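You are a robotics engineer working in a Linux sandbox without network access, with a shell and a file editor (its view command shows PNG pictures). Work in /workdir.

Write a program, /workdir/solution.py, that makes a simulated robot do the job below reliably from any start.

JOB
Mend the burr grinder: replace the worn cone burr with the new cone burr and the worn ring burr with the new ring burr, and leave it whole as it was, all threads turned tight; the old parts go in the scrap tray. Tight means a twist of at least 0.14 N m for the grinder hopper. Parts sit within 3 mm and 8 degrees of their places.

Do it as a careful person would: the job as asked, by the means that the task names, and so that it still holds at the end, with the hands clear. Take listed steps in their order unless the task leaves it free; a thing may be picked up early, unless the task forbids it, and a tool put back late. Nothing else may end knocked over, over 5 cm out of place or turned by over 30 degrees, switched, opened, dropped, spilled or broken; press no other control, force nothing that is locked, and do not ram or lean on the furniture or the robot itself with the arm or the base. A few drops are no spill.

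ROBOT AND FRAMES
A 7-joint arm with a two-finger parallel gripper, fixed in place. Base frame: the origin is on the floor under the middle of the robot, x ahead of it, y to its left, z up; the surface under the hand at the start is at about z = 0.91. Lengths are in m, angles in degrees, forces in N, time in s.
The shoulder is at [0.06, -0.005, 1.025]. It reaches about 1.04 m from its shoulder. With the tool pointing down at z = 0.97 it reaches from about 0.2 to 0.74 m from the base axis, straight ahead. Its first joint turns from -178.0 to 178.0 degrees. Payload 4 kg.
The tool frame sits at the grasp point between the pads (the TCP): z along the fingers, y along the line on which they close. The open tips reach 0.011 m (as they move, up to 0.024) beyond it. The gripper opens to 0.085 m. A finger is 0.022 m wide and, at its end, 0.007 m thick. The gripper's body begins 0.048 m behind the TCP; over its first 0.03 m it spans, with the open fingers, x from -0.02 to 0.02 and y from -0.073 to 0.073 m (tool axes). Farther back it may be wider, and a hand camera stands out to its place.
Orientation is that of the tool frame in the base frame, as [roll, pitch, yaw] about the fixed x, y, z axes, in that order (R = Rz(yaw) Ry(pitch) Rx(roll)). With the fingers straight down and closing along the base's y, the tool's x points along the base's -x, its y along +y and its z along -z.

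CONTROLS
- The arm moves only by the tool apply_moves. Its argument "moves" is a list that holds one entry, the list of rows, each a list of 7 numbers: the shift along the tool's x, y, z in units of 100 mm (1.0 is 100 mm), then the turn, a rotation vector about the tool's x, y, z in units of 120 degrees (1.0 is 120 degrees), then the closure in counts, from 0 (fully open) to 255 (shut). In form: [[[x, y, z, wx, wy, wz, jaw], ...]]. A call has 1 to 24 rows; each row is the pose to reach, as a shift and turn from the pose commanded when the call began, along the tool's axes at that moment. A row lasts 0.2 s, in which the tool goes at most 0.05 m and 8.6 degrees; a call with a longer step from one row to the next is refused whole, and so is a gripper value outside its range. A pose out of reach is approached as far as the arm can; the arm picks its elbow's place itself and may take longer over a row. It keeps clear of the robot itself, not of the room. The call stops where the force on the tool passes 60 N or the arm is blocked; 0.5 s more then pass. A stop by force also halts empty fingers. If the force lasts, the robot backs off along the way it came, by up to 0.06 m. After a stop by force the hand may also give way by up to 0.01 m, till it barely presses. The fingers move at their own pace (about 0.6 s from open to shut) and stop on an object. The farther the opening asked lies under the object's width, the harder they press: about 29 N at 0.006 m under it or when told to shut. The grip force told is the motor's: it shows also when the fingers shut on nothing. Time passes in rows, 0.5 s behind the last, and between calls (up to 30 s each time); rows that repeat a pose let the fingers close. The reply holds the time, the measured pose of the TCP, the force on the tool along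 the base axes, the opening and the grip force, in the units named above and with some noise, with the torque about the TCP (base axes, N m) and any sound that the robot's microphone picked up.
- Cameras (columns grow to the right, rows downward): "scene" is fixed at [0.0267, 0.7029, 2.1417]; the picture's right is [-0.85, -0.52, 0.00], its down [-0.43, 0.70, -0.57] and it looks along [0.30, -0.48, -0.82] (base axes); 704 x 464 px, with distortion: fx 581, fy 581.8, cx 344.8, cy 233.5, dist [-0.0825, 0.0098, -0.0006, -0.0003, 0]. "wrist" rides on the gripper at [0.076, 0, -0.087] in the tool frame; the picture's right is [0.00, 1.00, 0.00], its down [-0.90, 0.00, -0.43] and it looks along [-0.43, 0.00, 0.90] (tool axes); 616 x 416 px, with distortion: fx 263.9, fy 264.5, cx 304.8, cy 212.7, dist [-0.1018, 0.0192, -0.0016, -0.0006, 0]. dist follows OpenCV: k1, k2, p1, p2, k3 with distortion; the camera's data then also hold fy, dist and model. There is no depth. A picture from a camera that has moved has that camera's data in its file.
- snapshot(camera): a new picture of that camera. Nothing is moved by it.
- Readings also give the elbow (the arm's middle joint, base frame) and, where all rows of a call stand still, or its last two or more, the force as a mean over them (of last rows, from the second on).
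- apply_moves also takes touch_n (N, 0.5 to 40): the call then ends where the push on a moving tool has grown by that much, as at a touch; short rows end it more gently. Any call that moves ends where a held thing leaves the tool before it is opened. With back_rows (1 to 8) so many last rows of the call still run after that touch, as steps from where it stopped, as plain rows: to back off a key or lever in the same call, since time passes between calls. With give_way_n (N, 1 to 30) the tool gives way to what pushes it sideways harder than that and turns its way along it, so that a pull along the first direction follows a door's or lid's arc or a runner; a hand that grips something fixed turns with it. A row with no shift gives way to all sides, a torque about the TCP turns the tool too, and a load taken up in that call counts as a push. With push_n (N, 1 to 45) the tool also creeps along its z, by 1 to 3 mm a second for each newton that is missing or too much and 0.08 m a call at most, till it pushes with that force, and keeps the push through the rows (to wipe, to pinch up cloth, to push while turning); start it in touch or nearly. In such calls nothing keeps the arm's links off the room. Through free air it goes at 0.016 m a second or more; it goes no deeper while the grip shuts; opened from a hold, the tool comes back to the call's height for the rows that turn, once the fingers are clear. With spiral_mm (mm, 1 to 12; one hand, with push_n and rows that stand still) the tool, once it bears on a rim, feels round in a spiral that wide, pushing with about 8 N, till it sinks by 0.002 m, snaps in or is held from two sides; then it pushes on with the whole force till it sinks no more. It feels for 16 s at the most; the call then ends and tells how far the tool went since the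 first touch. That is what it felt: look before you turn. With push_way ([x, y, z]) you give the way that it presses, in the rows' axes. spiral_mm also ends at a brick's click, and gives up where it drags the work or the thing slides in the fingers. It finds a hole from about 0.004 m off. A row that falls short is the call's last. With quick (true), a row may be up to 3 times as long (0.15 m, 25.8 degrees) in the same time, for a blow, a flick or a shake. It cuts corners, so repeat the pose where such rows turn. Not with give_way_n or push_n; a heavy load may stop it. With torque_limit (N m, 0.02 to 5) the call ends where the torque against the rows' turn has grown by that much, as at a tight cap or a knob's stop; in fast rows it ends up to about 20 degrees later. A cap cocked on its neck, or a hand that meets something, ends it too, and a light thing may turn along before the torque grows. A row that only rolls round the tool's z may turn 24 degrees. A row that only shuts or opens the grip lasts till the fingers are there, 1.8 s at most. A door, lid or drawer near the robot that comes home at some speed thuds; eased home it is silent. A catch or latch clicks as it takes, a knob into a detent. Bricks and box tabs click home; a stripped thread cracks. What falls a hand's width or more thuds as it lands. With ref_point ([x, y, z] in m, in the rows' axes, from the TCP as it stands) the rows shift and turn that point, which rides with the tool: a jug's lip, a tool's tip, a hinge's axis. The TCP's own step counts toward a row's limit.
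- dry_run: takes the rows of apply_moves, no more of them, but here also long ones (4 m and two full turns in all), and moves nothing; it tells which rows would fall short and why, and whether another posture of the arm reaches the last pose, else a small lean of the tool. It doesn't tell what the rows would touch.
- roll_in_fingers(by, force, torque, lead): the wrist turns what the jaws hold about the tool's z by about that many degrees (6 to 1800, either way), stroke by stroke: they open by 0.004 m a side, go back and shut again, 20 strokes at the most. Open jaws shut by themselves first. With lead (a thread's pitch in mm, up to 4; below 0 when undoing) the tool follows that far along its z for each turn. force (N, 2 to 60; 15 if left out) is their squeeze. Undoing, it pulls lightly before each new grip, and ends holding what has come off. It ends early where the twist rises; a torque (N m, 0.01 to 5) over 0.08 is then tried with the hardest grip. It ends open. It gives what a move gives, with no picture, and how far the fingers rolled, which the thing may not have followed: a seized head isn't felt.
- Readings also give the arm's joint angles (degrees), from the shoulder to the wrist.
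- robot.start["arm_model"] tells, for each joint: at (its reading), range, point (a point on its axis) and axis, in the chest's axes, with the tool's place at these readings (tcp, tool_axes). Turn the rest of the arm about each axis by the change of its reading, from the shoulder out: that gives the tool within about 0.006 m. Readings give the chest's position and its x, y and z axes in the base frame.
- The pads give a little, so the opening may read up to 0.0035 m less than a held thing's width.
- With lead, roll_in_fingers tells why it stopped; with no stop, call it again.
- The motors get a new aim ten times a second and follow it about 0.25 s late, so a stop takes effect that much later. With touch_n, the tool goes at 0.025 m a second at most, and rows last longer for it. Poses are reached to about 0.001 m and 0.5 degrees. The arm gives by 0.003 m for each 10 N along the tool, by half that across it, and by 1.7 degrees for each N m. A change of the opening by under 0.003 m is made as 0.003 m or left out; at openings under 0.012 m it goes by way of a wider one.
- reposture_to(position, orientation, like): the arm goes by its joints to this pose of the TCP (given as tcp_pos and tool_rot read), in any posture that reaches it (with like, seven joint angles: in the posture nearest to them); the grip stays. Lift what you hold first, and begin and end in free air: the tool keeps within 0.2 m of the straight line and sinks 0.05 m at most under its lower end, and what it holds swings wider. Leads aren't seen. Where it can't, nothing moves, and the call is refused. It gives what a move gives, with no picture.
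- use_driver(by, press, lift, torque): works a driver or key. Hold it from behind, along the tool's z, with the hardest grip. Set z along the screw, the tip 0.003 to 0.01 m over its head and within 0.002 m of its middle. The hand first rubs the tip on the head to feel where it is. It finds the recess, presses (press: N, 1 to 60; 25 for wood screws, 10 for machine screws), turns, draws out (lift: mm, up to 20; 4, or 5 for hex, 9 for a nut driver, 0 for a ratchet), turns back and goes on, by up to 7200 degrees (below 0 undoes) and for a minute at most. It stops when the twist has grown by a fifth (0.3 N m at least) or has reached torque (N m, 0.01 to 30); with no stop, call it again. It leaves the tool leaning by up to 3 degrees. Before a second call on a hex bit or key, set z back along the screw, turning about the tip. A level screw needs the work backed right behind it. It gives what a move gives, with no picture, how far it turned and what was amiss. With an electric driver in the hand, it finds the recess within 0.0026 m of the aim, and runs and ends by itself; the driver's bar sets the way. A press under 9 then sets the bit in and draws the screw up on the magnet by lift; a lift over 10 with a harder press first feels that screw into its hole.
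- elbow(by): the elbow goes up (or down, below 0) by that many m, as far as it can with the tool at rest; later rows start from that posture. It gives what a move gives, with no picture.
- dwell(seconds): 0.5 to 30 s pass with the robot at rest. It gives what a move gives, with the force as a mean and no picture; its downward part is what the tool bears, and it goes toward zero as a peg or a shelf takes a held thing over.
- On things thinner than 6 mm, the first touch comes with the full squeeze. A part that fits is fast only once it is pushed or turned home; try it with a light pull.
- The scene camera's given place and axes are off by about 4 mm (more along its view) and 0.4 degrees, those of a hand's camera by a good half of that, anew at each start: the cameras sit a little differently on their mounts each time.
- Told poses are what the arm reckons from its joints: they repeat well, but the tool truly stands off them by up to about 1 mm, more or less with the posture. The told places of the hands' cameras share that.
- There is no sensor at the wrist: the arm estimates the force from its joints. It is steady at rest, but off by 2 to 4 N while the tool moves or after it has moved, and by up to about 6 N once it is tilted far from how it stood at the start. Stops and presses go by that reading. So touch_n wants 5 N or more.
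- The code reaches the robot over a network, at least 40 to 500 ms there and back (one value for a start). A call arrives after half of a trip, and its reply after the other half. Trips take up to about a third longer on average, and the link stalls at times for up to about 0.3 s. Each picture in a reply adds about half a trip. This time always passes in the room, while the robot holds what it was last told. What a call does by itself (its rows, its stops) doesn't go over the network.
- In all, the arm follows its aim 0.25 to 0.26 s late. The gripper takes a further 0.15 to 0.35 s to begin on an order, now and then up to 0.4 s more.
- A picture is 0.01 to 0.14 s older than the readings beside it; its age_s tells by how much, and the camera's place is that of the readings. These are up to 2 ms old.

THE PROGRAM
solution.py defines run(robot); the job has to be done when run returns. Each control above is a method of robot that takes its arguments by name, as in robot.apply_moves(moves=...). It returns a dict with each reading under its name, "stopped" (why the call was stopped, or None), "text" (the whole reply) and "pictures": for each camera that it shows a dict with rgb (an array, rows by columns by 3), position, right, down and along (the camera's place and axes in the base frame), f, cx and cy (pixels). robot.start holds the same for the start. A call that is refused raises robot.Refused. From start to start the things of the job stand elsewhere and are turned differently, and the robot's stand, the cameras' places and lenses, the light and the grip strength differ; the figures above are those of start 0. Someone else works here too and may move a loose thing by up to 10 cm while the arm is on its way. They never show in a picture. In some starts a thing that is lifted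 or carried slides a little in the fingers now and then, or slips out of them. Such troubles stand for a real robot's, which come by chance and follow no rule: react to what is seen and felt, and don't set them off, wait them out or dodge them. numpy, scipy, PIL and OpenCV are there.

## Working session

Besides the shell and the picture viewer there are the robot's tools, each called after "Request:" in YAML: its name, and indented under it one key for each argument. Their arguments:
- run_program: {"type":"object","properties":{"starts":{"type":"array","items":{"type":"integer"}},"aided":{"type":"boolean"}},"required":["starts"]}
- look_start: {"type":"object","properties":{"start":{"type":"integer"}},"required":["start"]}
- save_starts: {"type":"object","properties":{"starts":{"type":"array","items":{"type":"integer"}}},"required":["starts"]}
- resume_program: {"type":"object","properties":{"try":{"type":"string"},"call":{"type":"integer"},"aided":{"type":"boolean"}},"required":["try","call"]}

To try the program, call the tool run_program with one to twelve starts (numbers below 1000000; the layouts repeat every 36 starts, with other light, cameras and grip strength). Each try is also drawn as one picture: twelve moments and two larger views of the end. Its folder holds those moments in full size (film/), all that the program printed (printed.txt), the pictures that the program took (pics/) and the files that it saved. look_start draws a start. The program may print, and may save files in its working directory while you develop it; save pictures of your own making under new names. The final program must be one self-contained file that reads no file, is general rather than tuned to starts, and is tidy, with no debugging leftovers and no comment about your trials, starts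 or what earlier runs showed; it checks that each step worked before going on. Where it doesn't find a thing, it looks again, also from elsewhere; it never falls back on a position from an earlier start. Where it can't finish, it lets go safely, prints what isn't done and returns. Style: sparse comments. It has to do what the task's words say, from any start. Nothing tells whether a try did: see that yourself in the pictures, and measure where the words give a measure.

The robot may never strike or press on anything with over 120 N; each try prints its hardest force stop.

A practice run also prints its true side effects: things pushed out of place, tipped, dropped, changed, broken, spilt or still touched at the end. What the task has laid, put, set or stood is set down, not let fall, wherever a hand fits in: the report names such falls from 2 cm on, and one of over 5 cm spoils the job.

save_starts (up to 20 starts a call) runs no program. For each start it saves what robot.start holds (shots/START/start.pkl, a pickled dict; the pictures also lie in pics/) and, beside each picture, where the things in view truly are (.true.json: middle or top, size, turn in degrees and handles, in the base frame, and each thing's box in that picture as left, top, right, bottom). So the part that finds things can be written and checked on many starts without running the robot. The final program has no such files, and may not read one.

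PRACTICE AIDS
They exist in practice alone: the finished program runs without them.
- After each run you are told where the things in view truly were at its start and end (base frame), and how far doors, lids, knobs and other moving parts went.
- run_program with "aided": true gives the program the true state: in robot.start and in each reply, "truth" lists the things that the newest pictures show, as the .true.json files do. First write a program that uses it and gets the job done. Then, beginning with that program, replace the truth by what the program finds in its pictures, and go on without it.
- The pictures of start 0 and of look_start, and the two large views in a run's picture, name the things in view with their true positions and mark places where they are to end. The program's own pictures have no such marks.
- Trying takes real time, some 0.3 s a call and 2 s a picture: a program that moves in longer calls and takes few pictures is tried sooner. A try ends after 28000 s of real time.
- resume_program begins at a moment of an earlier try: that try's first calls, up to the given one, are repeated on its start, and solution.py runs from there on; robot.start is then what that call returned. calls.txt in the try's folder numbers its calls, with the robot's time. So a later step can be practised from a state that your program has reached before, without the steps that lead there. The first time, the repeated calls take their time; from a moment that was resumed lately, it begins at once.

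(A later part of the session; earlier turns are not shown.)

```bash
cd /workdir && cat dev/p6_job.py
```

```text
# ---------------------------------------------------------------- the job

class Job:
    def __init__(self, robot):
        self.robot, self.hand = robot, Hand(robot)
        self.hopper = Part("hopper", HOPPER, fitted=True)
        self.worn_ring = Part("worn ring burr", RING, worn=True, fitted=True)
        self.worn_cone = Part("worn cone burr", CONE, worn=True, fitted=True)
        self.cone, self.ring = Part("new cone burr", CONE), Part("new ring burr", RING)
        self.room = Room([self.hopper, self.worn_ring, self.worn_cone, self.cone, self.ring])
        self.held, self.scrapped, self.first_sight = None, [], None
        self.seen_deck = {}

    def steps(self):
        return [("find the grinder", self.find_grinder),
                ("look over the counter", self.look_around),
                ("take off the hopper", self.take_off_hopper),
                ("put the worn ring burr in the tray", lambda: self.scrap(self.worn_ring, 1)),
                ("put the worn cone burr in the tray", lambda: self.scrap(self.worn_cone, -1)),
                ("fit the new cone burr", self.fit_cone),
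                ("fit the new ring burr", self.fit_ring),
                ("screw on the hopper", self.fit_hopper)]

    # ------------------------------------------------------------ getting about

    def travel(self, goal):
        """Up, across at the lowest clear height, and down."""
        hand, start = self.hand, self.hand.goal
        ignore = self.held if hand.load else None
        lowest = max(start.pos[2] + (0.025 if hand.load else 0), goal.pos[2])
        for z in np.arange(lowest, 1.28, 0.01):
            way = start.at_height(z).path_to(goal.at_height(z), 30)
            low = min(hand.load.moved(s.rot, s.pos).bottom for s in way[::3]) if hand.load else z - 0.06
            if low > COUNTER + 0.02 and self.room.gaps(way, hand.width, hand.load, ignore).min() > 0.011:
                break
        if z > start.pos[2] + 0.001:
            hand.rise(z)
        hand.go(goal.at_height(z))
        if z > goal.pos[2] + 0.001:
            hand.go(goal, 0.025)

    def round_of_views(self, xy, z):
        """Four pictures, a quarter turn apart; they also calibrate the camera."""
        hand = self.hand
        hand.open()
        place = at(SHOULDER[:2] + unit(bearing(xy)) * np.clip(apart(xy, SHOULDER), 0.27, 0.62), z)
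        twists = range(45, 316, 15) if hand.goal.twist < 180 else range(315, 44, -15)
        stances = [Stance(place, bearing(place) + twist) for twist in twists]
        if self.room.axis is not None:
            while self.room.gaps(stances, FULL_OPENING).min() < 0.012 and stances[0].pos[2] < 1.25:
                stances = [s.raised(0.01) for s in stances]
            self.travel(stances[0])
        views = []
        for stance in stances[::6]:
            if views or self.room.axis is None:
                hand.go(stance)
            views.append(hand.look())
        hand.mount = calibrate(views)
        return views

    # ------------------------------------------------------------ looking

    def look_from_above(self):
        view = View(self.robot.snapshot(camera="scene")["pictures"]["scene"])
        hand = self.hand
        joints = [SHOULDER, np.array(hand.now["elbow"]), hand.pos - WRIST * hand.rot[:, 2], hand.pos - 0.06 * hand.rot[:, 2]]
        for a, b in zip(joints, joints[1:]):
            view.hide(np.array([a, b])[:, None] + 0.05 * AROUND)
        return guess_grinder(view)

    def find_grinder(self):
        hand, high = self.hand, TRAVEL + 0.04
        hand.open()
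        hand.rise(high)
        home, guesses = bearing(hand.pos), self.look_from_above()
        for side in (30, -30):
            if max(merit for merit, _ in guesses) < 0.75:
                place = at(SHOULDER[:2] + 0.3 * unit(home + side), high)
                hand.go(Stance(place, bearing(place) + 45))
                guesses += self.look_from_above()
        likely = [xy for merit, xy in sorted(guesses, key=lambda guess: -guess[0])[:4] if merit > 0.5]
        others = [SHOULDER[:2] + reach * unit(home + side) for side in (0, 22, -22, 44) for reach in (0.38, 0.52)]
        for xy in likely + others:
            views = self.round_of_views(xy, high)
            foot, sharp = spot_hopper(views)
            if sharp > 0.45 and apart(foot, hand.pos) > 0.04:
                views = self.round_of_views(foot, high)
                foot, sharp = spot_hopper(views)
            if sharp > 0.53 and abs(foot[2] - DECK) < 0.02:
                self.room.place_grinder(foot, body_yaw(views, foot))
                self.room.note(CounterScan(views))
                self.seen_deck[HOPPER] = foot[2]
                return
        raise Mishap("the grinder is not in sight")

    def look_around(self):
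        for left in (-0.19, 0.19):
            self.survey(self.room.beside(-0.09, left), TRAVEL)

    def survey(self, xy, z):
        """Looks round one spot and brings the room up to date; returns the loose parts that it saw."""
        room, views = self.room, self.round_of_views(xy, z)
        scan = CounterScan(views)
        room.note(scan)
        room.find_leaflet()
        tray_seen = room.find_tray(views)
        loose = [p for p in room.parts if not p.fitted and p not in self.scrapped]
        on_counter = {shape: scan.poses(shape) for shape in {p.shape for p in loose}}
        finds = []
        for part in loose:
            poses = [p for p in on_counter[part.shape] if not room.deck.covers(p.middle, -0.005)
                     and not (room.tray and room.tray.covers(p.middle))]
            if apart(self.hand.pos, room.axis) < 0.07:
                poses += poses_on_plain(views, room.deck, part)
            if tray_seen and part.worn:
                poses += poses_on_plain(views, room.tray, part)
            finds += [(pose, part) for pose in poses if pose.score > 0.5 and scan.is_rusty(pose) == part.worn]
        taken, seen = [p.pose for p in self.scrapped], []
        for pose, part in sorted(finds, key=lambda find: -find[0].score):
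            if part in seen or any(np.linalg.norm(pose.middle - other.middle) < 0.8 * (other.shape.radius + part.shape.radius)
                                   for other in taken):
                continue
            if part.shape is HOPPER:
                pose = scan.dark_end_down(pose)
            elif part.shape is RING and part.pose and pose.axis @ part.pose.axis < -0.3:
                pose = pose.reversed()
            part.pose = pose
            part.steady = pose.tilt < 10 and not 0.05 < scan.pad_share(pose.foot, part.shape.radius + 0.005) < 0.95
            taken.append(pose)
            seen.append(part)
        return seen

    def find(self, part):
        """Looks where the part was last, then all round the grinder, until it has a close view of it."""
        room = self.room
        places = [room.beside(*place) for place in ((-0.09, 0.19), (0, 0), (-0.09, -0.19), (-0.19, 0), (0.04, 0.18),
                                                    (0.03, -0.16), (-0.18, 0.28), (0.08, 0.3), (-0.18, -0.24))]
        if part.pose:
            places = [part.pose.middle] + sorted(places, key=lambda xy: apart(xy, part.pose.middle))
        for k, xy in enumerate(places):
            high = k > 0 or not part.pose or room.deck.covers(xy, 0.06)
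            for _ in range(3):
                if part not in self.survey(xy, TRAVEL if high else 1.105):
                    break
                on_deck = part.pose.bottom > DECK - 0.02
                if apart(xy, part.pose.middle) < 0.035 and (on_deck or not high):
                    return part.pose
                xy, high = part.pose.middle, on_deck
        raise Mishap(f"the {part.name} is not in sight")

    def look_at_seat(self, shape):
        """Where the foot of the part on the seat is, judged by its top, and how sharply that shows."""
        views = self.round_of_views(self.room.axis, TRAVEL + 0.04 if shape is HOPPER else DECK + 0.068)
        foot, sharp = fit_free(views, shape.top, at(self.room.axis, DECK), 0.006)
        return views, foot, sharp

    # ------------------------------------------------------------ taking and putting down

    def take(self, part):
        hand, room = self.hand, self.room
        options = list(grips(part))
        stances = [stance for stance, _, _ in options]
        costs = np.array([cost for _, _, cost in options])
        for width in {width for _, width, _ in options}:
            same = np.array([w == width for _, w, _ in options])
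            costs += same * room.cramp(stances, min(width + 0.024, FULL_OPENING), ignore=part)
        stance, width, _ = options[costs.argmin()]
        hand.open(width + 0.024)
        above = stance.raised(part.pose.hoops()[..., 2].max() + 0.028 - stance.pos[2])
        self.travel(above.raised(0.03))
        if hand.feel(above) or not self.still_there(part):
            raise Mishap(f"the {part.name} is no longer where it was seen")
        if hand.feel(stance):
            if hand.pos[2] > stance.pos[2] + 0.006:
                raise Mishap(f"a finger met something beside the {part.name}")
            hand.rise(hand.pos[2] + 0.0025)
        if not -0.005 < hand.shut() - width < 0.009:
            raise Mishap(f"the fingers did not get hold of the {part.name}")
        self.hold(part, part.pose)

    def hold(self, part, pose):
        self.hand.hold(pose)
        self.held, part.fitted = part, False

    def still_there(self, part):
        if part.pose.tilt > 10 or part.fitted:
            return True
        up = part.pose
        foot, sharp = fit_level([self.hand.look()], part.shape.top, up.foot, 0.008, up.rot)
        return sharp > 0.42 and apart(foot, up.foot) < 0.006

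    def placements(self, xy, level, tilt):
        """Stances, all round, in which the load rests on the level with its middle over xy."""
        for twist in range(20, 341, 20):
            stance = Stance(at(xy, level + 0.05), bearing(xy) + twist, tuple(tilt))
            load = self.hand.load.moved(stance.rot, np.zeros(3))
            yield replace(stance, pos=at(xy - load.middle[:2], level - load.bottom))

    def lower(self, stance):
        """Lowers the load until it is borne; tells whether that was at the expected height."""
        hand = self.hand
        return hand.feel(stance.raised(-0.012), 6) and hand.pos[2] < stance.pos[2] + 0.010

    def release(self):
        """Opens a little and draws the fingers back along their length."""
        hand, part = self.hand, self.held
        part.pose = hand.load.moved(hand.rot, hand.pos)
        hand.open(hand.width + 0.016)
        here = replace(hand.goal, pos=hand.aim_pos)
        hand.go(replace(here, pos=here.pos - 0.055 * hand.rot[:, 2]), 0.02)

    def set_aside(self):
        """Stands the load on a roomy spot; if it cannot be righted in one go, it is laid down nearer to that."""
        hand, room, part = self.hand, self.room, self.held
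        tilt = righting_tilt(hand.load.axis)
        if not can_right(tilt):
            tilt = (0, 60) if hand.load.axis[2] > 0.7 else hand.goal.tilt
        for _ in range(3):
            options = [(stance, cost + abs(stance.twist - 180) * (0.002 + abs(tilt[1]) / 1500))
                       for xy, cost in room.roomy_spots(hand.pos, part) for stance in self.placements(xy, COUNTER, tilt)]
            if not options:
                break
            stances, costs = zip(*options)
            stance = stances[np.argmin(costs + room.cramp(stances, hand.width + 0.016, hand.load, part))]
            self.travel(stance.raised(0.03))
            if self.lower(stance):
                return self.release()
            room.bare[np.linalg.norm(room.grid.xy - stance.pos[:2], axis=-1) < 0.04] = False
            hand.rise(hand.pos[2] + 0.03)
        raise Mishap(f"there is no room to put the {part.name} down")

    def fetch(self, part):
        """Ends with the part hanging straight in the fingers."""
        for _ in range(5):
            self.find(part)
            self.take(part)
            if part.steady and self.hand.rot[2, 2] < np.cos(np.radians(178)):
                self.first_sight = self.load_in_picture()
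                return
            self.set_aside()
        raise Mishap(f"the {part.name} does not come to stand straight")

    def load_in_picture(self):
        """The held part's foot in the tool frame, as the hand camera sees it."""
        hand, shape = self.hand, self.held.shape
        view, foot = hand.look(), hand.load.foot

        def score(slide):
            return sharpness([view], shape.top, hand.pos + hand.rot @ (foot + [slide[0], 0, slide[1]]), hand.rot @ FLIP)

        best, _ = climb(score, max(product(np.arange(-0.006, 0.0061, 0.0005), repeat=2), key=score), 0.0004)
        return foot + [best[0], 0, best[1]]

    # ------------------------------------------------------------ taking the grinder apart

    def over_hopper(self, height):
        hand = self.hand
        stance = Stance.facing(at(self.room.axis, DECK + HOPPER.grip_height + height), bearing(self.room.axis) + 180)
        hand.open()
        if apart(hand.pos, stance.pos) > 0.008:
            self.travel(stance.at_height(TRAVEL))
            if hand.feel(stance):
                raise Mishap("a finger met the hopper")
        hand.settle(stance)

    def unscrew(self):
        """Ends with the hopper off its thread and in the fingers."""
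        hand, height = self.hand, 0.0
        for _ in range(10):
            self.over_hopper(height)
            told = hand.roll(by=-240, lead=-4, force=25)
            height = min(height + 0.0025, 0.006)
            if "come off" in told:
                return self.hold(self.hopper, HOPPER.standing(hand.pos - UP * HOPPER.grip_height))
            if told:
                self.over_hopper(height)
                if abs(hand.shut() - HOPPER.width) > 0.005:
                    raise Mishap("the hopper is not between the fingers")
                if not hand.feel(hand.goal.raised(0.012), 6):
                    return self.hold(self.hopper, HOPPER.standing(hand.pos - UP * HOPPER.grip_height))
        raise Mishap("the hopper does not come off")

    def take_off_hopper(self):
        hopper = self.hopper
        if not hopper.fitted and self.find(hopper).bottom < DECK - 0.02:
            return
        if hopper.pose.tilt < 10 and apart(hopper.pose.foot, self.room.axis) < 0.003:
            self.unscrew()
        else:
            self.take(hopper)
        self.set_aside()

    def scrap(self, part, end):
        hand, room = self.hand, self.room
        if not part.fitted:
            self.find(part)
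        elif part is self.worn_ring:
            views, foot, sharp = self.look_at_seat(RING)
            if sharp < 0.5:
                raise Mishap("the worn ring burr is not on its seat")
            room.place_grinder(foot, room.yaw)
            self.seen_deck[RING] = self.seen_deck[CONE] = foot[2]
        if not room.tray:
            self.seek_tray()
        self.take(part)
        for _ in range(4):
            tray = room.tray
            xy = tray.middle[:2] + tray.rot[:2, 0] * 0.031 * end
            spots = [xy] + [tray.middle[:2] - tray.rot[:2, 0] * 0.031 * end] * len(self.scrapped)
            tilt = righting_tilt(hand.load.axis) if abs(hand.load.axis[2]) > 0.8 else (0, 0)
            stances = [s for xy in spots for s in self.placements(xy, COUNTER + 0.004, tilt if can_right(tilt) else (0, 0))]
            stance = stances[np.argmin(room.cramp(stances, hand.width + 0.016, hand.load, part))]
            self.travel(stance.raised(0.05))
            view = hand.look()
            view.hide(hand.load.moved(hand.rot, hand.pos).hoops(1.2))
            if not room.find_tray([view]):
                self.set_aside()
                room.tray = None
                raise Mishap("the tray is no longer where it was seen")
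            if apart(room.tray.middle, tray.middle) < 0.008:
                if self.lower(stance):
                    break
                hand.rise(hand.pos[2] + 0.04)
        else:
            raise Mishap(f"the {part.name} finds no place in the tray")
        self.release()
        hand.open()
        hand.rise(1.08)
        if not room.find_tray([hand.look()]) or not room.tray.covers(part.pose.middle, -0.008):
            raise Mishap(f"the {part.name} is not in the tray")
        self.scrapped.append(part)

    def seek_tray(self):
        for place in ((-0.09, -0.19), (-0.19, 0), (0.03, -0.2), (-0.18, -0.26), (-0.09, 0.19)):
            if self.room.find_tray(self.round_of_views(self.room.beside(*place), TRAVEL)):
                return
        raise Mishap("the scrap tray is not in sight")

    # ------------------------------------------------------------ putting it together

    def height_on_seat(self):
        return (self.hand.pos + self.hand.rot @ self.hand.load.foot)[2] - DECK

    def onto_seat(self, twist, hover):
        """Centres the held part over the seat, allowing for any slide in the fingers, and lowers it till it touches."""
        hand, axis = self.hand, self.room.axis

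        def stance(height):
            upright = Stance(at(axis, DECK + height - FLIP[2] @ hand.load.foot), bearing(axis) + twist)
            return replace(upright, pos=at(axis, DECK + height) - upright.rot @ hand.load.foot)

        self.travel(stance(hover + 0.006))
        slide = self.load_in_picture() - self.first_sight
        if np.linalg.norm(slide) > 0.0005:
            hand.load.middle += slide
        hand.settle(stance(hover))
        hand.feel(stance(-0.004), 5)

    def work_in(self, turn, strokes, sunk):
        """Turns the part under a light push, circling a little, until it has sunk to this height."""
        for _ in range(strokes):
            if self.height_on_seat() < sunk:
                return True
            self.hand.press(5, 8, turn, 0.0007, torque_limit=0.3)
        return self.height_on_seat() < sunk

    def check_seated(self, part):
        hand = self.hand
        hand.open()
        hand.rise(max(hand.goal.pos[2], DECK + part.shape.height + 0.024))
        views, foot, sharp = self.look_at_seat(part.shape)
        if sharp < 0.42 or apart(foot, self.room.axis) > 0.0025 or abs(foot[2] - self.seen_deck[part.shape]) > 0.0025:
            raise Mishap(f"the {part.name} does not sit in its place")
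        part.fitted = True
        self.room.place_grinder(self.room.axis, self.room.yaw)

    def fit_cone(self):
        hand = self.hand
        self.fetch(self.cone)
        self.onto_seat(270, 0.024)
        if not self.work_in(-10, 7, 0.012):
            hand.press(8, 3, spiral_mm=4)
            hand.goal = replace(hand.goal, pos=hand.pos)
            if not self.work_in(-10, 7, 0.012):
                raise Mishap("the new cone burr does not find its shaft")
        hand.press(8, 10)
        # The hexagon has play: turn against one side of it, then back to the middle.
        hand.press(5, 10, -28)
        hand.press(5, 5, 11)
        self.release()
        self.check_seated(self.cone)

    def fit_ring(self):
        hand = self.hand
        self.fetch(self.ring)
        self.onto_seat(290, 0.016)
        if not self.work_in(-12, 17, 0.0075):
            raise Mishap("the new ring burr does not find its slots")
        hand.press(8, 10)
        self.release()
        self.check_seated(self.ring)

    def fit_hopper(self):
        hand = self.hand
        self.fetch(self.hopper)
        self.onto_seat(180, 0.032)
        if self.height_on_seat() > 0.0095:
            hand.press(8, 3, spiral_mm=4)
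        if self.height_on_seat() > 0.0095:
            raise Mishap("the hopper does not find its thread")
        self.hopper.pose = HOPPER.standing(at(self.room.axis, DECK))
        for k in range(5):
            if k:
                self.over_hopper(0.0)
            if "torque asked" in hand.roll(by=240, lead=4, torque=0.3, force=25):
                return self.check_seated(self.hopper)
        raise Mishap("the hopper does not come tight")

    # ------------------------------------------------------------ after a mishap

    def recover(self):
        """Ends with empty fingers, clear of everything."""
        hand = self.hand
        hand.goal = replace(hand.goal, pos=hand.aim_pos, yaw=hand.stance.yaw)
        if hand.load:
            self.set_aside()
        elif hand.jaw == 255:
            hand.open(hand.width + 0.016)
        hand.rise(max(hand.goal.pos[2], TRAVEL))

    def let_go(self):
        hand = self.hand
        if hand.load:
            hand.feel(hand.stance.at_height(COUNTER), 6)
            self.release()
        hand.move(hand.stance.at_height(TRAVEL + 0.04))
        hand.open()


def run(robot):
    job = Job(robot)
    steps, trouble = job.steps(), None
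    mishaps = 0
    while steps and mishaps < 7:
        try:
            if trouble:
                job.recover()
            steps[0][1]()
            steps, trouble, mishaps = steps[1:], None, 0
        except (Mishap, robot.Refused) as error:
            trouble, mishaps = error, mishaps + 1
    if steps:
        try:
            job.let_go()
        except (Mishap, robot.Refused) as error:
            print(f"Could not withdraw: {error}.")
        print(f"Stopped because {trouble}. Not done: {'; '.join(name for name, _ in steps)}.")
    else:
        print("The grinder is mended.")
```

```bash
cd /workdir && cat dev/p2_view.py dev/p3_outline.py
```

```text
# ---------------------------------------------------------------- pictures

def blur(image, sigma):
    return cv2.GaussianBlur(image, (0, 0), sigma)


def sample(image, pixels):
    """Values of the image at any array of pixel positions; zero outside."""
    flat = np.clip(pixels, -100, 1e4).astype(np.float32).reshape(-1, 2)
    padded = np.resize(flat, (len(flat) // 1000 + 1, 1000, 2))
    values = cv2.remap(image, padded, None, cv2.INTER_LINEAR).reshape(-1, *image.shape[2:])
    return values[:len(flat)].reshape(pixels.shape[:-1] + image.shape[2:])


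class View:
    """A picture, its camera, and which of its pixels the gripper leaves clear."""

    def __init__(self, picture, mount=np.zeros(6)):
        self.rgb = np.asarray(picture["rgb"], np.float32)
        self.log = np.log(self.rgb + 12)
        self.soft = blur(self.log, 0.7)
        self.told_rot = np.array([picture["right"], picture["down"], picture["along"]], float)
        self.told_pos = np.array(picture["position"], float)
        self.focal = np.array([picture["f"], picture.get("fy", picture["f"])])
        self.middle = np.array([picture["cx"], picture["cy"]])
        self.dist = np.array(picture.get("dist", [0] * 5), float)
        self.correct(mount)
        self.clear = np.zeros(self.rgb.shape[:2], np.float32)
        self.clear[2:-2, 2:-2] = 1

    def hide(self, points):
        cv2.fillConvexPoly(self.clear, cv2.convexHull(np.int32(self.pixels(points)).reshape(-1, 2)), 0)

    def hide_gripper(self, pos, rot, half):
        outline = np.array([[-.012, half - .012, -.045], [-.012, half - .002, -.015], [-.012, half - .002, .024],
                            [.012, half - .001, .024], [.012, half + .010, .024], [.013, half + .014, -.012],
                            [.020, half + .040, -.030], [.020, .090, -.060], [-.030, .090, -.070]])
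        for side in (1, -1):
            cv2.fillPoly(self.clear, [np.int32(self.pixels(pos + outline * [1, side, 1] @ rot.T))], 0)
        self.clear[int(self.pixels(pos + rot @ [0.02, 0, -0.048])[1]):] = 0

    def correct(self, mount, shift=(0, 0)):
        """Applies the camera's error on its mount (shift and turn, in its own axes) and the arm's."""
        self.pos = self.told_pos + self.told_rot.T @ mount[:3] + at(shift, 0)
        self.rot = spin(mount[3:]) @ self.told_rot

    def pixels(self, points):
        c = (np.asarray(points) - self.pos) @ self.rot.T
        depth = np.maximum(c[..., 2], 1e-3)
        x, y = np.clip(c[..., 0] / depth, -3, 3), np.clip(c[..., 1] / depth, -3, 3)
        r2 = x * x + y * y
        k1, k2, p1, p2, k3 = self.dist
        near = np.minimum(r2, 3)
        gain = 1 + near * (k1 + near * (k2 + near * k3))
        u = x * gain + 2 * p1 * x * y + p2 * (r2 + 2 * x * x)
        v = y * gain + 2 * p2 * x * y + p1 * (r2 + 2 * y * y)
        return np.stack([u, v], -1) * self.focal + self.middle

    def onto(self, points, z):
        """Where the rays through these points meet the level z."""
        rays = points - self.pos
        return self.pos + rays * ((z - self.pos[2]) / np.minimum(rays[..., 2:], -1e-3))

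    def sees(self, points):
        return sample(self.clear, self.pixels(points)) > 0.99

    def colours(self, points):
        return sample(self.rgb, self.pixels(points))


class Grid:
    """A square raster on a level plane."""

    def __init__(self, middle, half, step, z=COUNTER):
        self.step, self.z = step, z
        self.origin = np.asarray(middle)[:2] - half
        ticks = np.arange(int(2 * half / step) + 1) * step
        x, y = np.meshgrid(self.origin[0] + ticks, self.origin[1] + ticks)
        self.points = np.dstack([x, y, np.full_like(x, z)])
        self.xy = self.points[..., :2]

    def cells(self, points):
        return (np.asarray(points)[..., :2] - self.origin) / self.step

    def texture(self, view):
        """The view laid on the plane: its fine detail, its colours and where it is usable."""
        pixels = view.pixels(self.points)
        log = sample(view.log, pixels)
        usable = (sample(view.clear, pixels) > 0.99) & (log.min(2) < np.log(250))
        weight = usable.astype(np.float32)
        grey = log.mean(2)
        detail = (blur(grey, 0.6) - blur(grey * weight, 2.5) / (blur(weight, 2.5) + 1e-6)) * weight
        return detail, log, usable


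def calibrate(views):
    """The hand camera's mount error, from patches of the counter that several views share."""
    grid = Grid(np.mean([v.pos for v in views], 0), 0.35, 0.0015)
    flats = [grid.texture(v) for v in views]
    size, reach, pairs = 10, 7, []
    for (i, (a, _, ok_a)), (j, (b, _, ok_b)) in combinations(enumerate(flats), 2):
        both = cv2.erode(np.uint8(ok_a & ok_b), np.ones((2 * size + 5,) * 2), borderValue=0)
        here, there = [], []
        for r, c in product(range(size + reach, len(a) - size - reach, 16), repeat=2):
            if not both[r, c]:
                continue
            wide = size + reach
            score = cv2.matchTemplate(b[r - wide:r + wide + 1, c - wide:c + wide + 1],
                                      a[r - size:r + size + 1, c - size:c + size + 1], cv2.TM_CCOEFF_NORMED)
            _, best, _, (x, y) = cv2.minMaxLoc(score)
            if best < 0.7 or min(x, y) == 0 or max(x, y) == 2 * reach:
                continue
            lines = np.array([score[y, x - 1:x + 2], score[y - 1:y + 2, x]])
            bend = 2 * best - lines[:, 0] - lines[:, 2]
            if bend.min() > 0.04:
                shift = np.array([x, y]) - reach + (lines[:, 2] - lines[:, 0]) / (2 * bend)
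                here.append(grid.points[r, c])
                there.append(grid.points[r, c] + at(shift * grid.step, 0))
        if here:
            pairs.append([(views[k], (np.array(p) - views[k].pos) @ views[k].rot.T) for k, p in ((i, here), (j, there))])

    def misfit(x):
        for view, shift in zip(views, x[6:].reshape(-1, 2)):
            view.correct(x[:6], shift)
        gaps = []
        for (a, p), (b, q) in pairs:
            seen = (a.onto(a.pos + p @ a.rot, COUNTER) - b.pos) @ b.rot.T
            gaps.append((seen[:, :2] / seen[:, 2:] - q[:, :2] / q[:, 2:]).ravel() / 0.0007)
        return np.concatenate(gaps)

    spread = np.r_[[0.001] * 3, [0.115] * 3, [0.0002] * 2 * len(views)]
    x = np.zeros(len(spread))
    for limit in (20, 3, 1.5):
        weight = 1 / np.hypot(1, misfit(x) / limit) ** 2
        x = least_squares(lambda x: np.r_[misfit(x) * weight, x / spread], x, x_scale=spread, max_nfev=6).x
    misfit(x)
    return x[:6]


# ---------------------------------------------------------------- outlines

def circle(radius, z, arcs=24):
    """An outline: points and their outward normals, in short runs."""
    normals = np.array([at(unit(a), 0) for a in np.arange(arcs * 4) * 90 / arcs]).reshape(arcs, 4, 3)
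    return np.stack([normals * radius + UP * z, normals])


def line(start, end, z, runs=1):
    points = np.linspace(at(start, z), at(end, z), runs * 4).reshape(runs, 4, 3)
    normal = at(unit(heading(np.subtract(end, start)) - 90), 0)
    return np.stack([points, np.broadcast_to(normal, points.shape)])


def join(*outlines):
    return np.concatenate(outlines, 1)


def box(back, front, half, z, corner=0.008):
    a, b, c = back + corner, front - corner, half - corner
    return join(line((a, -half), (b, -half), z, 5), line((front, -c), (front, c), z, 5),
                line((b, half), (a, half), z, 5), line((back, c), (back, -c), z, 5))


def sharpness(views, outline, places, rot=np.eye(3), half=0.15):
    """How well the pictures' edges follow the outline at each place, from 0 to 1."""
    places = np.asarray(places, float)
    points, normals = places[..., None, None, :] + outline[0] @ rot.T, outline[1] @ rot.T
    total, count = 0.0, 0.0
    for view in views:
        step = normals * np.linalg.norm(places.reshape(-1, 3).mean(0) + outline[0, 0, 0] * UP - view.pos) / view.focal[0]
        outer, inner = view.pixels(points + step), view.pixels(points - step)
        jump = np.linalg.norm((sample(view.soft, outer) - sample(view.soft, inner)).mean(-2), axis=-1)
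        seen = np.minimum(sample(view.clear, outer), sample(view.clear, inner)).min(-1)
        total = total + (seen * jump / (jump + half)).sum(-1)
        count = count + seen.sum(-1)
    return total / np.maximum(count, 0.4 * outline.shape[1] * len(views))


def climb(score, start, steps):
    """The arguments of score's nearest maximum, and its value."""
    start = np.asarray(start, float)
    best = minimize(lambda x: -score(start + x * steps), np.zeros(len(start)), method="Nelder-Mead",
                    options={"initial_simplex": np.vstack([np.zeros(len(start)), np.eye(len(start))]),
                             "xatol": 0.03, "fatol": 1e-3})
    return start + best.x * steps, -best.fun


def fit_level(views, outline, guess, reach, rot=np.eye(3), step=0.001):
    """The best place for an upright outline within reach of the guess, and its sharpness."""
    places = Grid(guess, reach, step, guess[2]).points.reshape(-1, 3)
    scores = np.concatenate([sharpness(views, outline, part, rot)
                             for part in np.array_split(places, len(places) // 500 + 1)])
    xy, score = climb(lambda xy: sharpness(views, outline, at(xy, guess[2]), rot), places[scores.argmax(), :2], step / 2)
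    return at(xy, guess[2]), score


def fit_free(views, outline, guess, reach):
    """As fit_level, with the height left free as well."""
    place, _ = max((fit_level(views, outline, guess + UP * dz, reach, step=0.0015) for dz in (-0.004, 0, 0.004)),
                   key=lambda fit: fit[1])
    return climb(lambda p: sharpness(views, outline, p), place, np.array([0.0006, 0.0006, 0.0015]))


def peaks(values, radius, count):
    """Row and column of the highest local maxima."""
    values = values.astype(np.float32)
    rows, columns = np.nonzero(values >= cv2.dilate(values, np.ones((2 * radius + 1,) * 2)))
    order = np.argsort(-values[rows, columns])[:count]
    return list(zip(rows[order], columns[order]))


HOPPER_RIM = join(circle(0.0294, 0.078), circle(0.0263, 0.078))
RING_RIM = join(circle(0.0219, 0.026), circle(0.0191, 0.026))
CONE_TOP = circle(0.0071, 0.044, 12)
COLLAR = join(circle(0.0255, 0.010), circle(0.0226, 0.010))
BODY = join(box(-0.0625, 0.0625, 0.058, -0.006, 0.012), box(-0.090, 0.065, 0.0615, -0.142))


# ---------------------------------------------------------------- the grinder

def hopper_contrast(view, places):
    """For a distant view: high where a dark hopper stands in the middle of a plain, pale deck."""
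    toward = view.pos[:2] - places[..., :2]
    toward = toward / np.linalg.norm(toward, axis=-1, keepdims=True)

    def grey(spots):
        values = []
        for angle, radius, z in spots:
            xy = places[..., :2] + toward @ axes(angle).T * radius
            pixels = view.pixels(np.concatenate([xy, np.full_like(xy[..., :1], DECK + z)], -1))
            values.append(np.where(sample(view.clear, pixels) > 0.99, sample(view.soft, pixels).mean(-1), np.nan))
        return np.sort(values, 0)

    deck = grey(product(range(-75, 76, 25), (0.039, 0.048), [0]))
    wall = grey(product(range(-60, 61, 20), [0.022], (0.012, 0.019)))
    contrast = deck[1] - wall[-2] - 0.5 * (deck[-2] - deck[1]) - 0.5 * (wall[-2] - wall[1])
    return np.nan_to_num(contrast, nan=-1)


def body_yaw(views, xy):
    """The direction from the grinder's front to its back."""
    def score(yaw):
        return sharpness(views, BODY, at(xy, DECK), turned(np.ravel(yaw)[0]))
    return climb(score, [max(range(0, 360, 3), key=score)], 1.0)[0][0]


def guess_grinder(view):
    """From a distant view: pairs of merit and rough place of the hopper's axis."""
    grid = Grid(SHOULDER + [0.3, 0, 0], 0.66, 0.004, DECK)
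    near = (np.linalg.norm(grid.xy - SHOULDER[:2], axis=-1) < 0.64) & view.sees(grid.points)
    scores = np.full(near.shape, -1.0)
    scores[near] = hopper_contrast(view, grid.points[near])
    outline, guesses = join(BODY, circle(0.0294, 0.078, 12), circle(0.0294, 0, 8)), []
    for cell in peaks(scores, 6, 4):
        best, sharp = climb(lambda p: sharpness([view], outline, at(p, DECK), turned(p[2])),
                            [*grid.xy[cell], body_yaw([view], grid.xy[cell])], np.array([0.002, 0.002, 3]))
        guesses.append((sharp + 0.25 * scores[cell], best[:2]))
    return guesses


def spot_hopper(views):
    """From a round of close views: the foot of the hopper on the grinder, and the sharpness of its rim."""
    grid = Grid(np.mean([v.pos for v in views], 0), 0.25, 0.002, DECK + 0.078)
    seen = np.array([v.sees(grid.points) for v in views])
    grey = np.array([sample(v.soft, v.pixels(grid.points)).mean(-1) for v in views])
    palest = np.float32(np.where(seen.any(0), (grey * seen).max(0), np.median(grey[seen])))
    darkness = blur(palest, 0.035 / grid.step) - blur(palest, 0.012 / grid.step)
    return max((fit_free(views, HOPPER_RIM, at(grid.xy[cell], DECK), 0.018) for cell in peaks(darkness, 15, 3)),
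               key=lambda fit: fit[1])
```

```bash
cd /workdir && cat dev/p4_scan.py
```

```text
# ---------------------------------------------------------------- finding loose parts

@dataclass(eq=False)
class Shape:
    """A solid of revolution. Upright, the TCP takes it at grip_height; lying, at its waist."""
    profile: tuple
    top: np.ndarray
    grip_height: float
    waist: float
    lying_tilt: float = 90.0

    @property
    def height(self):
        return self.profile[-1][0]

    @property
    def radius(self):
        return self.profile[0][1]

    @property
    def width(self):
        return 2 * self.profile[-1][1]

    def resting(self, xy, axis, level):
        """The pose in which the part's middle is over xy and it just touches the level."""
        side = np.hypot(axis[0], axis[1])
        lowest = min((z - self.height / 2) * axis[2] - r * side for z, r in self.profile)
        return Pose(self, at(xy, level - lowest), axis)

    def standing(self, foot, score=0.0):
        return Pose(self, foot + UP * self.height / 2, UP, score)


CONE = Shape(((0, 0.012), (0.008, 0.012), (0.024, 0.0073), (0.044, 0.007)), CONE_TOP, 0.050, 0.034, 97.0)
RING = Shape(((0, 0.022), (0.026, 0.022)), RING_RIM, 0.034, 0.013)
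HOPPER = Shape(((0, 0.0295), (0.078, 0.0295)), HOPPER_RIM, 0.052, 0.045)
AROUND = np.array([at(unit(a), 0) for a in range(0, 360, 20)])


def tipped(tilt, toward):
    return at(unit(toward) * np.sin(np.radians(tilt)), np.cos(np.radians(tilt)))


@dataclass
class Pose:
    shape: Shape
    middle: np.ndarray
    axis: np.ndarray
    score: float = 0.0

    @property
    def tilt(self):
        return float(np.degrees(np.arccos(np.clip(self.axis[2], -1, 1))))

    @property
    def foot(self):
        return self.middle - self.axis * self.shape.height / 2

    @property
    def rot(self):
        return spin(at(unit(heading(self.axis) + 90), 0) * self.tilt)

    @property
    def bottom(self):
        return self.hoops()[..., 2].min()

    def hoops(self, scale=1.0):
        return self.foot + np.array([AROUND * r * scale + UP * z for z, r in self.shape.profile]) @ self.rot.T

    def moved(self, rot, shift):
        return replace(self, middle=rot @ self.middle + shift, axis=rot @ self.axis)

    def reversed(self):
        return replace(self, axis=-self.axis)


def grown(mask, radius):
    return cv2.distanceTransform(np.uint8(~mask), cv2.DIST_L2, 5) <= radius


def opened(mask, radius):
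    return grown(~grown(~mask, radius), radius)


def is_blue(tint):
    return tint[..., 2] - tint[..., 0] > 0.55


def is_red(tint):
    return (tint[..., 0] - tint[..., 1] > 0.33) & (tint[..., 1] - tint[..., 2] < 0.12)


class Evidence:
    """For each view, laid on one level: +1 where a part may be in the way, -1 where none is."""

    def __init__(self, views, grid, maps, shape, level, uneven=False):
        self.views, self.grid, self.maps, self.shape = views, grid, maps, shape
        self.level, self.uneven = level, uneven

    def match(self, pose, reach=0.0):
        """The shift of the pose, within reach, at which its silhouettes fit best, and how well."""
        grid, hoops = self.grid, pose.hoops()
        slack, rim = int(reach / grid.step), 0.009 / grid.step
        total, count = 0.0, 0.0
        for view, evidence in zip(self.views, self.maps):
            cells = grid.cells(view.onto(hoops, grid.z))
            corner = np.floor(cells.min((0, 1)) - rim)
            size = np.minimum(np.ceil(cells.max((0, 1)) + rim - corner), 300).astype(int)
            cells = np.int32((cells - corner) * 16)
            inside = np.zeros(size[::-1], np.uint8)
            for pair in zip(cells, cells[1:]):
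                cv2.fillConvexPoly(inside, cv2.convexHull(np.vstack(pair)), 255, cv2.LINE_AA, 4)
            away = cv2.distanceTransform(np.uint8(inside < 128), cv2.DIST_L2, 3)
            shell = (away > rim * 0.35) & (away <= rim)
            if pose.shape is RING and abs(pose.axis[2]) > 0.8:
                bore = np.int32(0.7 * cells.mean(0) + 0.3 * cells.mean((0, 1)))
                cv2.fillConvexPoly(inside, bore, 0, cv2.LINE_AA, 4)
            template = np.float32(inside / max(inside.sum(), 1) - shell / max(shell.sum(), 1)) / 2
            window = cv2.warpAffine(evidence, np.c_[np.eye(2), slack - corner], tuple(size + 2 * slack))
            total = total + cv2.matchTemplate(window, template, cv2.TM_CCORR)
            count += view.sees(pose.middle)
        _, best, _, cell = cv2.minMaxLoc(total / max(count, 2.0))
        return (np.array(cell) - slack) * grid.step * 0.9, best

    def slide(self, xy, axis):
        lift = 0.004 * self.uneven
        xy = xy + self.match(self.shape.resting(xy, axis, self.level(xy) + lift), 0.016)[0]
        pose = self.shape.resting(xy, axis, self.level(xy) + lift)
        return replace(pose, score=self.match(pose)[1])

    def refine(self, pose):
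        """Adjusts place and tilt (and on an uneven top the height) by silhouettes and the top's outline."""
        level = self.level(pose.middle)

        def moved(x):
            lift = abs(x[4]) if self.uneven else 0
            return self.shape.resting(x[:2], spin(pose.rot @ at(x[2:4], 0)) @ pose.axis, level + lift)

        def score(x):
            p = moved(x)
            edges = sharpness(self.views, self.shape.top, p.foot, p.rot)
            return self.match(p)[1] + 0.5 * (edges - 0.4) * max(p.axis[2], 0.3)

        free = 4 + self.uneven
        x, best = climb(score, [*pose.middle[:2], 0, 0, 0.004][:free], np.array([0.0015, 0.0015, 5, 5, 0.003])[:free])
        return replace(moved(x), score=best)

    def fit(self, xy):
        """The pose near xy that explains the views best."""
        shape, standing = self.shape, self.slide(xy, UP)
        if shape is not CONE and standing.score > 0.1:
            foot, sharp = fit_free(self.views, shape.top, standing.foot, 0.0075)
            if sharp > 0.56 and abs(foot[2] - standing.foot[2]) < 0.010:
                return shape.standing(foot, 1 + sharp)
        tilts = (25, 55, shape.lying_tilt, 115) if self.uneven else (shape.lying_tilt,)
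        options = [max((self.slide(xy, tipped(tilt, a)) for a in range(0, 360, 20)), key=lambda p: p.score)
                   for tilt in tilts] + [standing] * (shape is CONE)
        options = sorted(options, key=lambda p: -p.score)[:2]
        return max((self.refine(p) if p.score > 0.33 else p for p in options), key=lambda p: p.score)

    def poses(self, count=5):
        """A pose for each of the blobs that could be this part."""
        grid, radius = self.grid, self.shape.radius / self.grid.step
        level = grid.points + UP * 0.012
        mean = np.mean([sample(m, grid.cells(v.onto(level, grid.z))) for v, m in zip(self.views, self.maps)], 0)
        blobs = blur(np.maximum(blur(mean, 0.002 / grid.step), 0), 0.8 * radius)
        return [self.fit(grid.xy[cell]) for cell in peaks(blobs, int(radius), count) if blobs[cell] > 0.05]


def poses_on_plain(views, top, part):
    """Poses of the part on a top of one colour. Rust is warmer than any shadow; steel and the hopper are not."""
    grid = Grid(top.middle, 0.11, 0.001, top.middle[2] + top.half[2])
    maps = []
    for view in views:
        seen = top.covers(grid.xy, -0.006) & view.sees(grid.points)
        if seen.sum() < 1000:
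            return []
        log = np.log(blur(view.colours(grid.points), 0.8) + 3)
        grey = log.mean(2)
        tint = log - np.median(log[seen & (grey >= np.median(grey[seen]))], 0)
        dark, warm = -tint.mean(2), tint[..., 1] - tint[..., 2]
        odd = warm + 0.1 * dark if part.worn else dark - 2 * np.maximum(warm, 0)
        maps.append(np.float32(np.clip((odd - 0.33) / 0.08, -1, 1) * seen))
    return Evidence(views, grid, maps, part.shape, lambda xy: grid.z, uneven=True).poses(3)


class CounterScan:
    """The views of a round agree where they see the speckled counter itself."""

    def __init__(self, views):
        self.views = views
        self.grid = grid = Grid(np.mean([v.pos for v in views], 0), 0.28, 0.00125)
        mm = 0.001 / grid.step
        details, logs, usable = zip(*(grid.texture(v) for v in views))
        unlike = np.full((len(views),) + grid.xy.shape[:2], np.nan, np.float32)
        for i, j in combinations(range(len(views)), 2):
            a, b, both = details[i], details[j], usable[i] & usable[j]
            gap, grain = blur((a - b) ** 2, 1.6), blur(a * a + b * b, 1.6)
            matching = both & (gap < 0.3 * grain)
            if matching.any():
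                gap = (gap + 1e-4) / (np.minimum(grain, 2 * np.median(grain[matching])) + 1e-4)
                gap[~both] = np.nan
                unlike[i], unlike[j] = np.fmin(unlike[i], gap), np.fmin(unlike[j], gap)
        self.maps, pads, stones, colours = [], [], [], []
        for gap, log in zip(unlike, logs):
            stone = opened(blur(np.minimum(np.nan_to_num(gap, nan=1), 1), 2) < 0.45, 6 * mm)
            colours.append(np.median(log[stone] if stone.any() else log.reshape(-1, 3), 0))
            tint = blur(log, 0.8) - colours[-1]
            pad, tray = is_blue(tint), is_red(tint)
            pad &= grown(opened(pad, 8 * mm), 25 * mm)
            tray &= grown(opened(tray, 8 * mm), 12 * mm)
            glare = opened((tint.mean(2) > 0.45) | (log.min(2) > np.log(245)), 12 * mm)
            evidence = np.nan_to_num(np.clip((gap - 0.45) / 0.2, -1, 1))
            evidence[(evidence > 0) & grown(glare, 10 * mm)] = 0
            evidence[grown(pad, 1.3 * mm) | tray] = -1
            self.maps.append(evidence)
            pads.append(pad)
            stones.append(stone & ~grown(pad | tray, 3 * mm))
        self.pad = opened(np.any(pads, 0), 5 * mm)
        self.bare = np.any(stones, 0)
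        self.covered = (np.mean(self.maps, 0) > 0.4) & ~self.bare
        self.stone_colour = np.median(colours, 0)

    def pad_share(self, xy, radius):
        return sample(np.uint8(self.pad), self.grid.cells(xy[:2] + AROUND[:, :2] * radius)).mean()

    def level(self, xy):
        return COUNTER + 0.004 * (self.pad_share(xy, 0.016) > 0.5)

    def poses(self, shape):
        step, maps = self.grid.step, []
        widest, longest = 1.3 * shape.radius + 0.008, 1.9 * (shape.height + shape.radius) + 0.024
        for evidence in self.maps:
            solid = blur(np.where(evidence == 0, 1, evidence), 0.0025 / step) > 0
            bulky = grown(opened(solid, widest / step), 0.45 * widest / step)
            _, labels, boxes, _ = cv2.connectedComponentsWithStats(np.uint8(solid & ~bulky))
            bulky |= solid & (np.hypot(boxes[:, 2], boxes[:, 3]) > longest / step)[labels]
            maps.append(np.where(bulky & (evidence > 0), 0, evidence))
        found = Evidence(self.views, self.grid, maps, shape, self.level).poses()
        return found + self.ring_on_pad() if shape is RING else found

    def ring_on_pad(self):
        """A bright ring mirrors the pad that it stands on, so only its rim shows."""
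        places = self.grid.points[::2, ::2][grown(self.pad, 0.012 / self.grid.step)[::2, ::2]] + UP * 0.003
        if not len(places):
            return []
        scores = np.concatenate([sharpness(self.views, circle(0.022, 0.026, 8), part)
                                 for part in np.array_split(places, len(places) // 1000 + 1)])
        foot, sharp = fit_free(self.views, RING_RIM, places[scores.argmax()], 0.003)
        return [RING.standing(foot, 1 + sharp)] if sharp > 0.56 else []

    def tint(self, points):
        """The points' typical colour against the counter's."""
        seen = np.vstack([sample(v.soft, v.pixels(points))[v.sees(points)] for v in self.views])
        return np.median(seen, 0) - self.stone_colour if len(seen) else np.zeros(3)

    def is_rusty(self, pose):
        hoops = pose.hoops(0.93)
        tint = self.tint(np.concatenate([hoops[-1], 0.7 * hoops[-1] + 0.3 * hoops[0]]))
        return tint[0] - tint[2] > 0.15 and tint.mean() < -0.3

    def dark_end_down(self, pose):
        """The hopper's foot is black, its tube is smoky."""
        ends = [0.0, 0.0]
        for view, (k, z) in product(self.views, enumerate((0.012, 0.064))):
            wall = pose.foot + (AROUND * HOPPER.radius + UP * z) @ pose.rot.T
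            facing = np.argsort(AROUND @ pose.rot.T @ (view.pos - pose.middle))[-4:]
            ends[k] += sample(view.soft, view.pixels(wall[facing])).mean() * view.sees(pose.middle)
        return pose if ends[0] <= ends[1] else pose.reversed()
```

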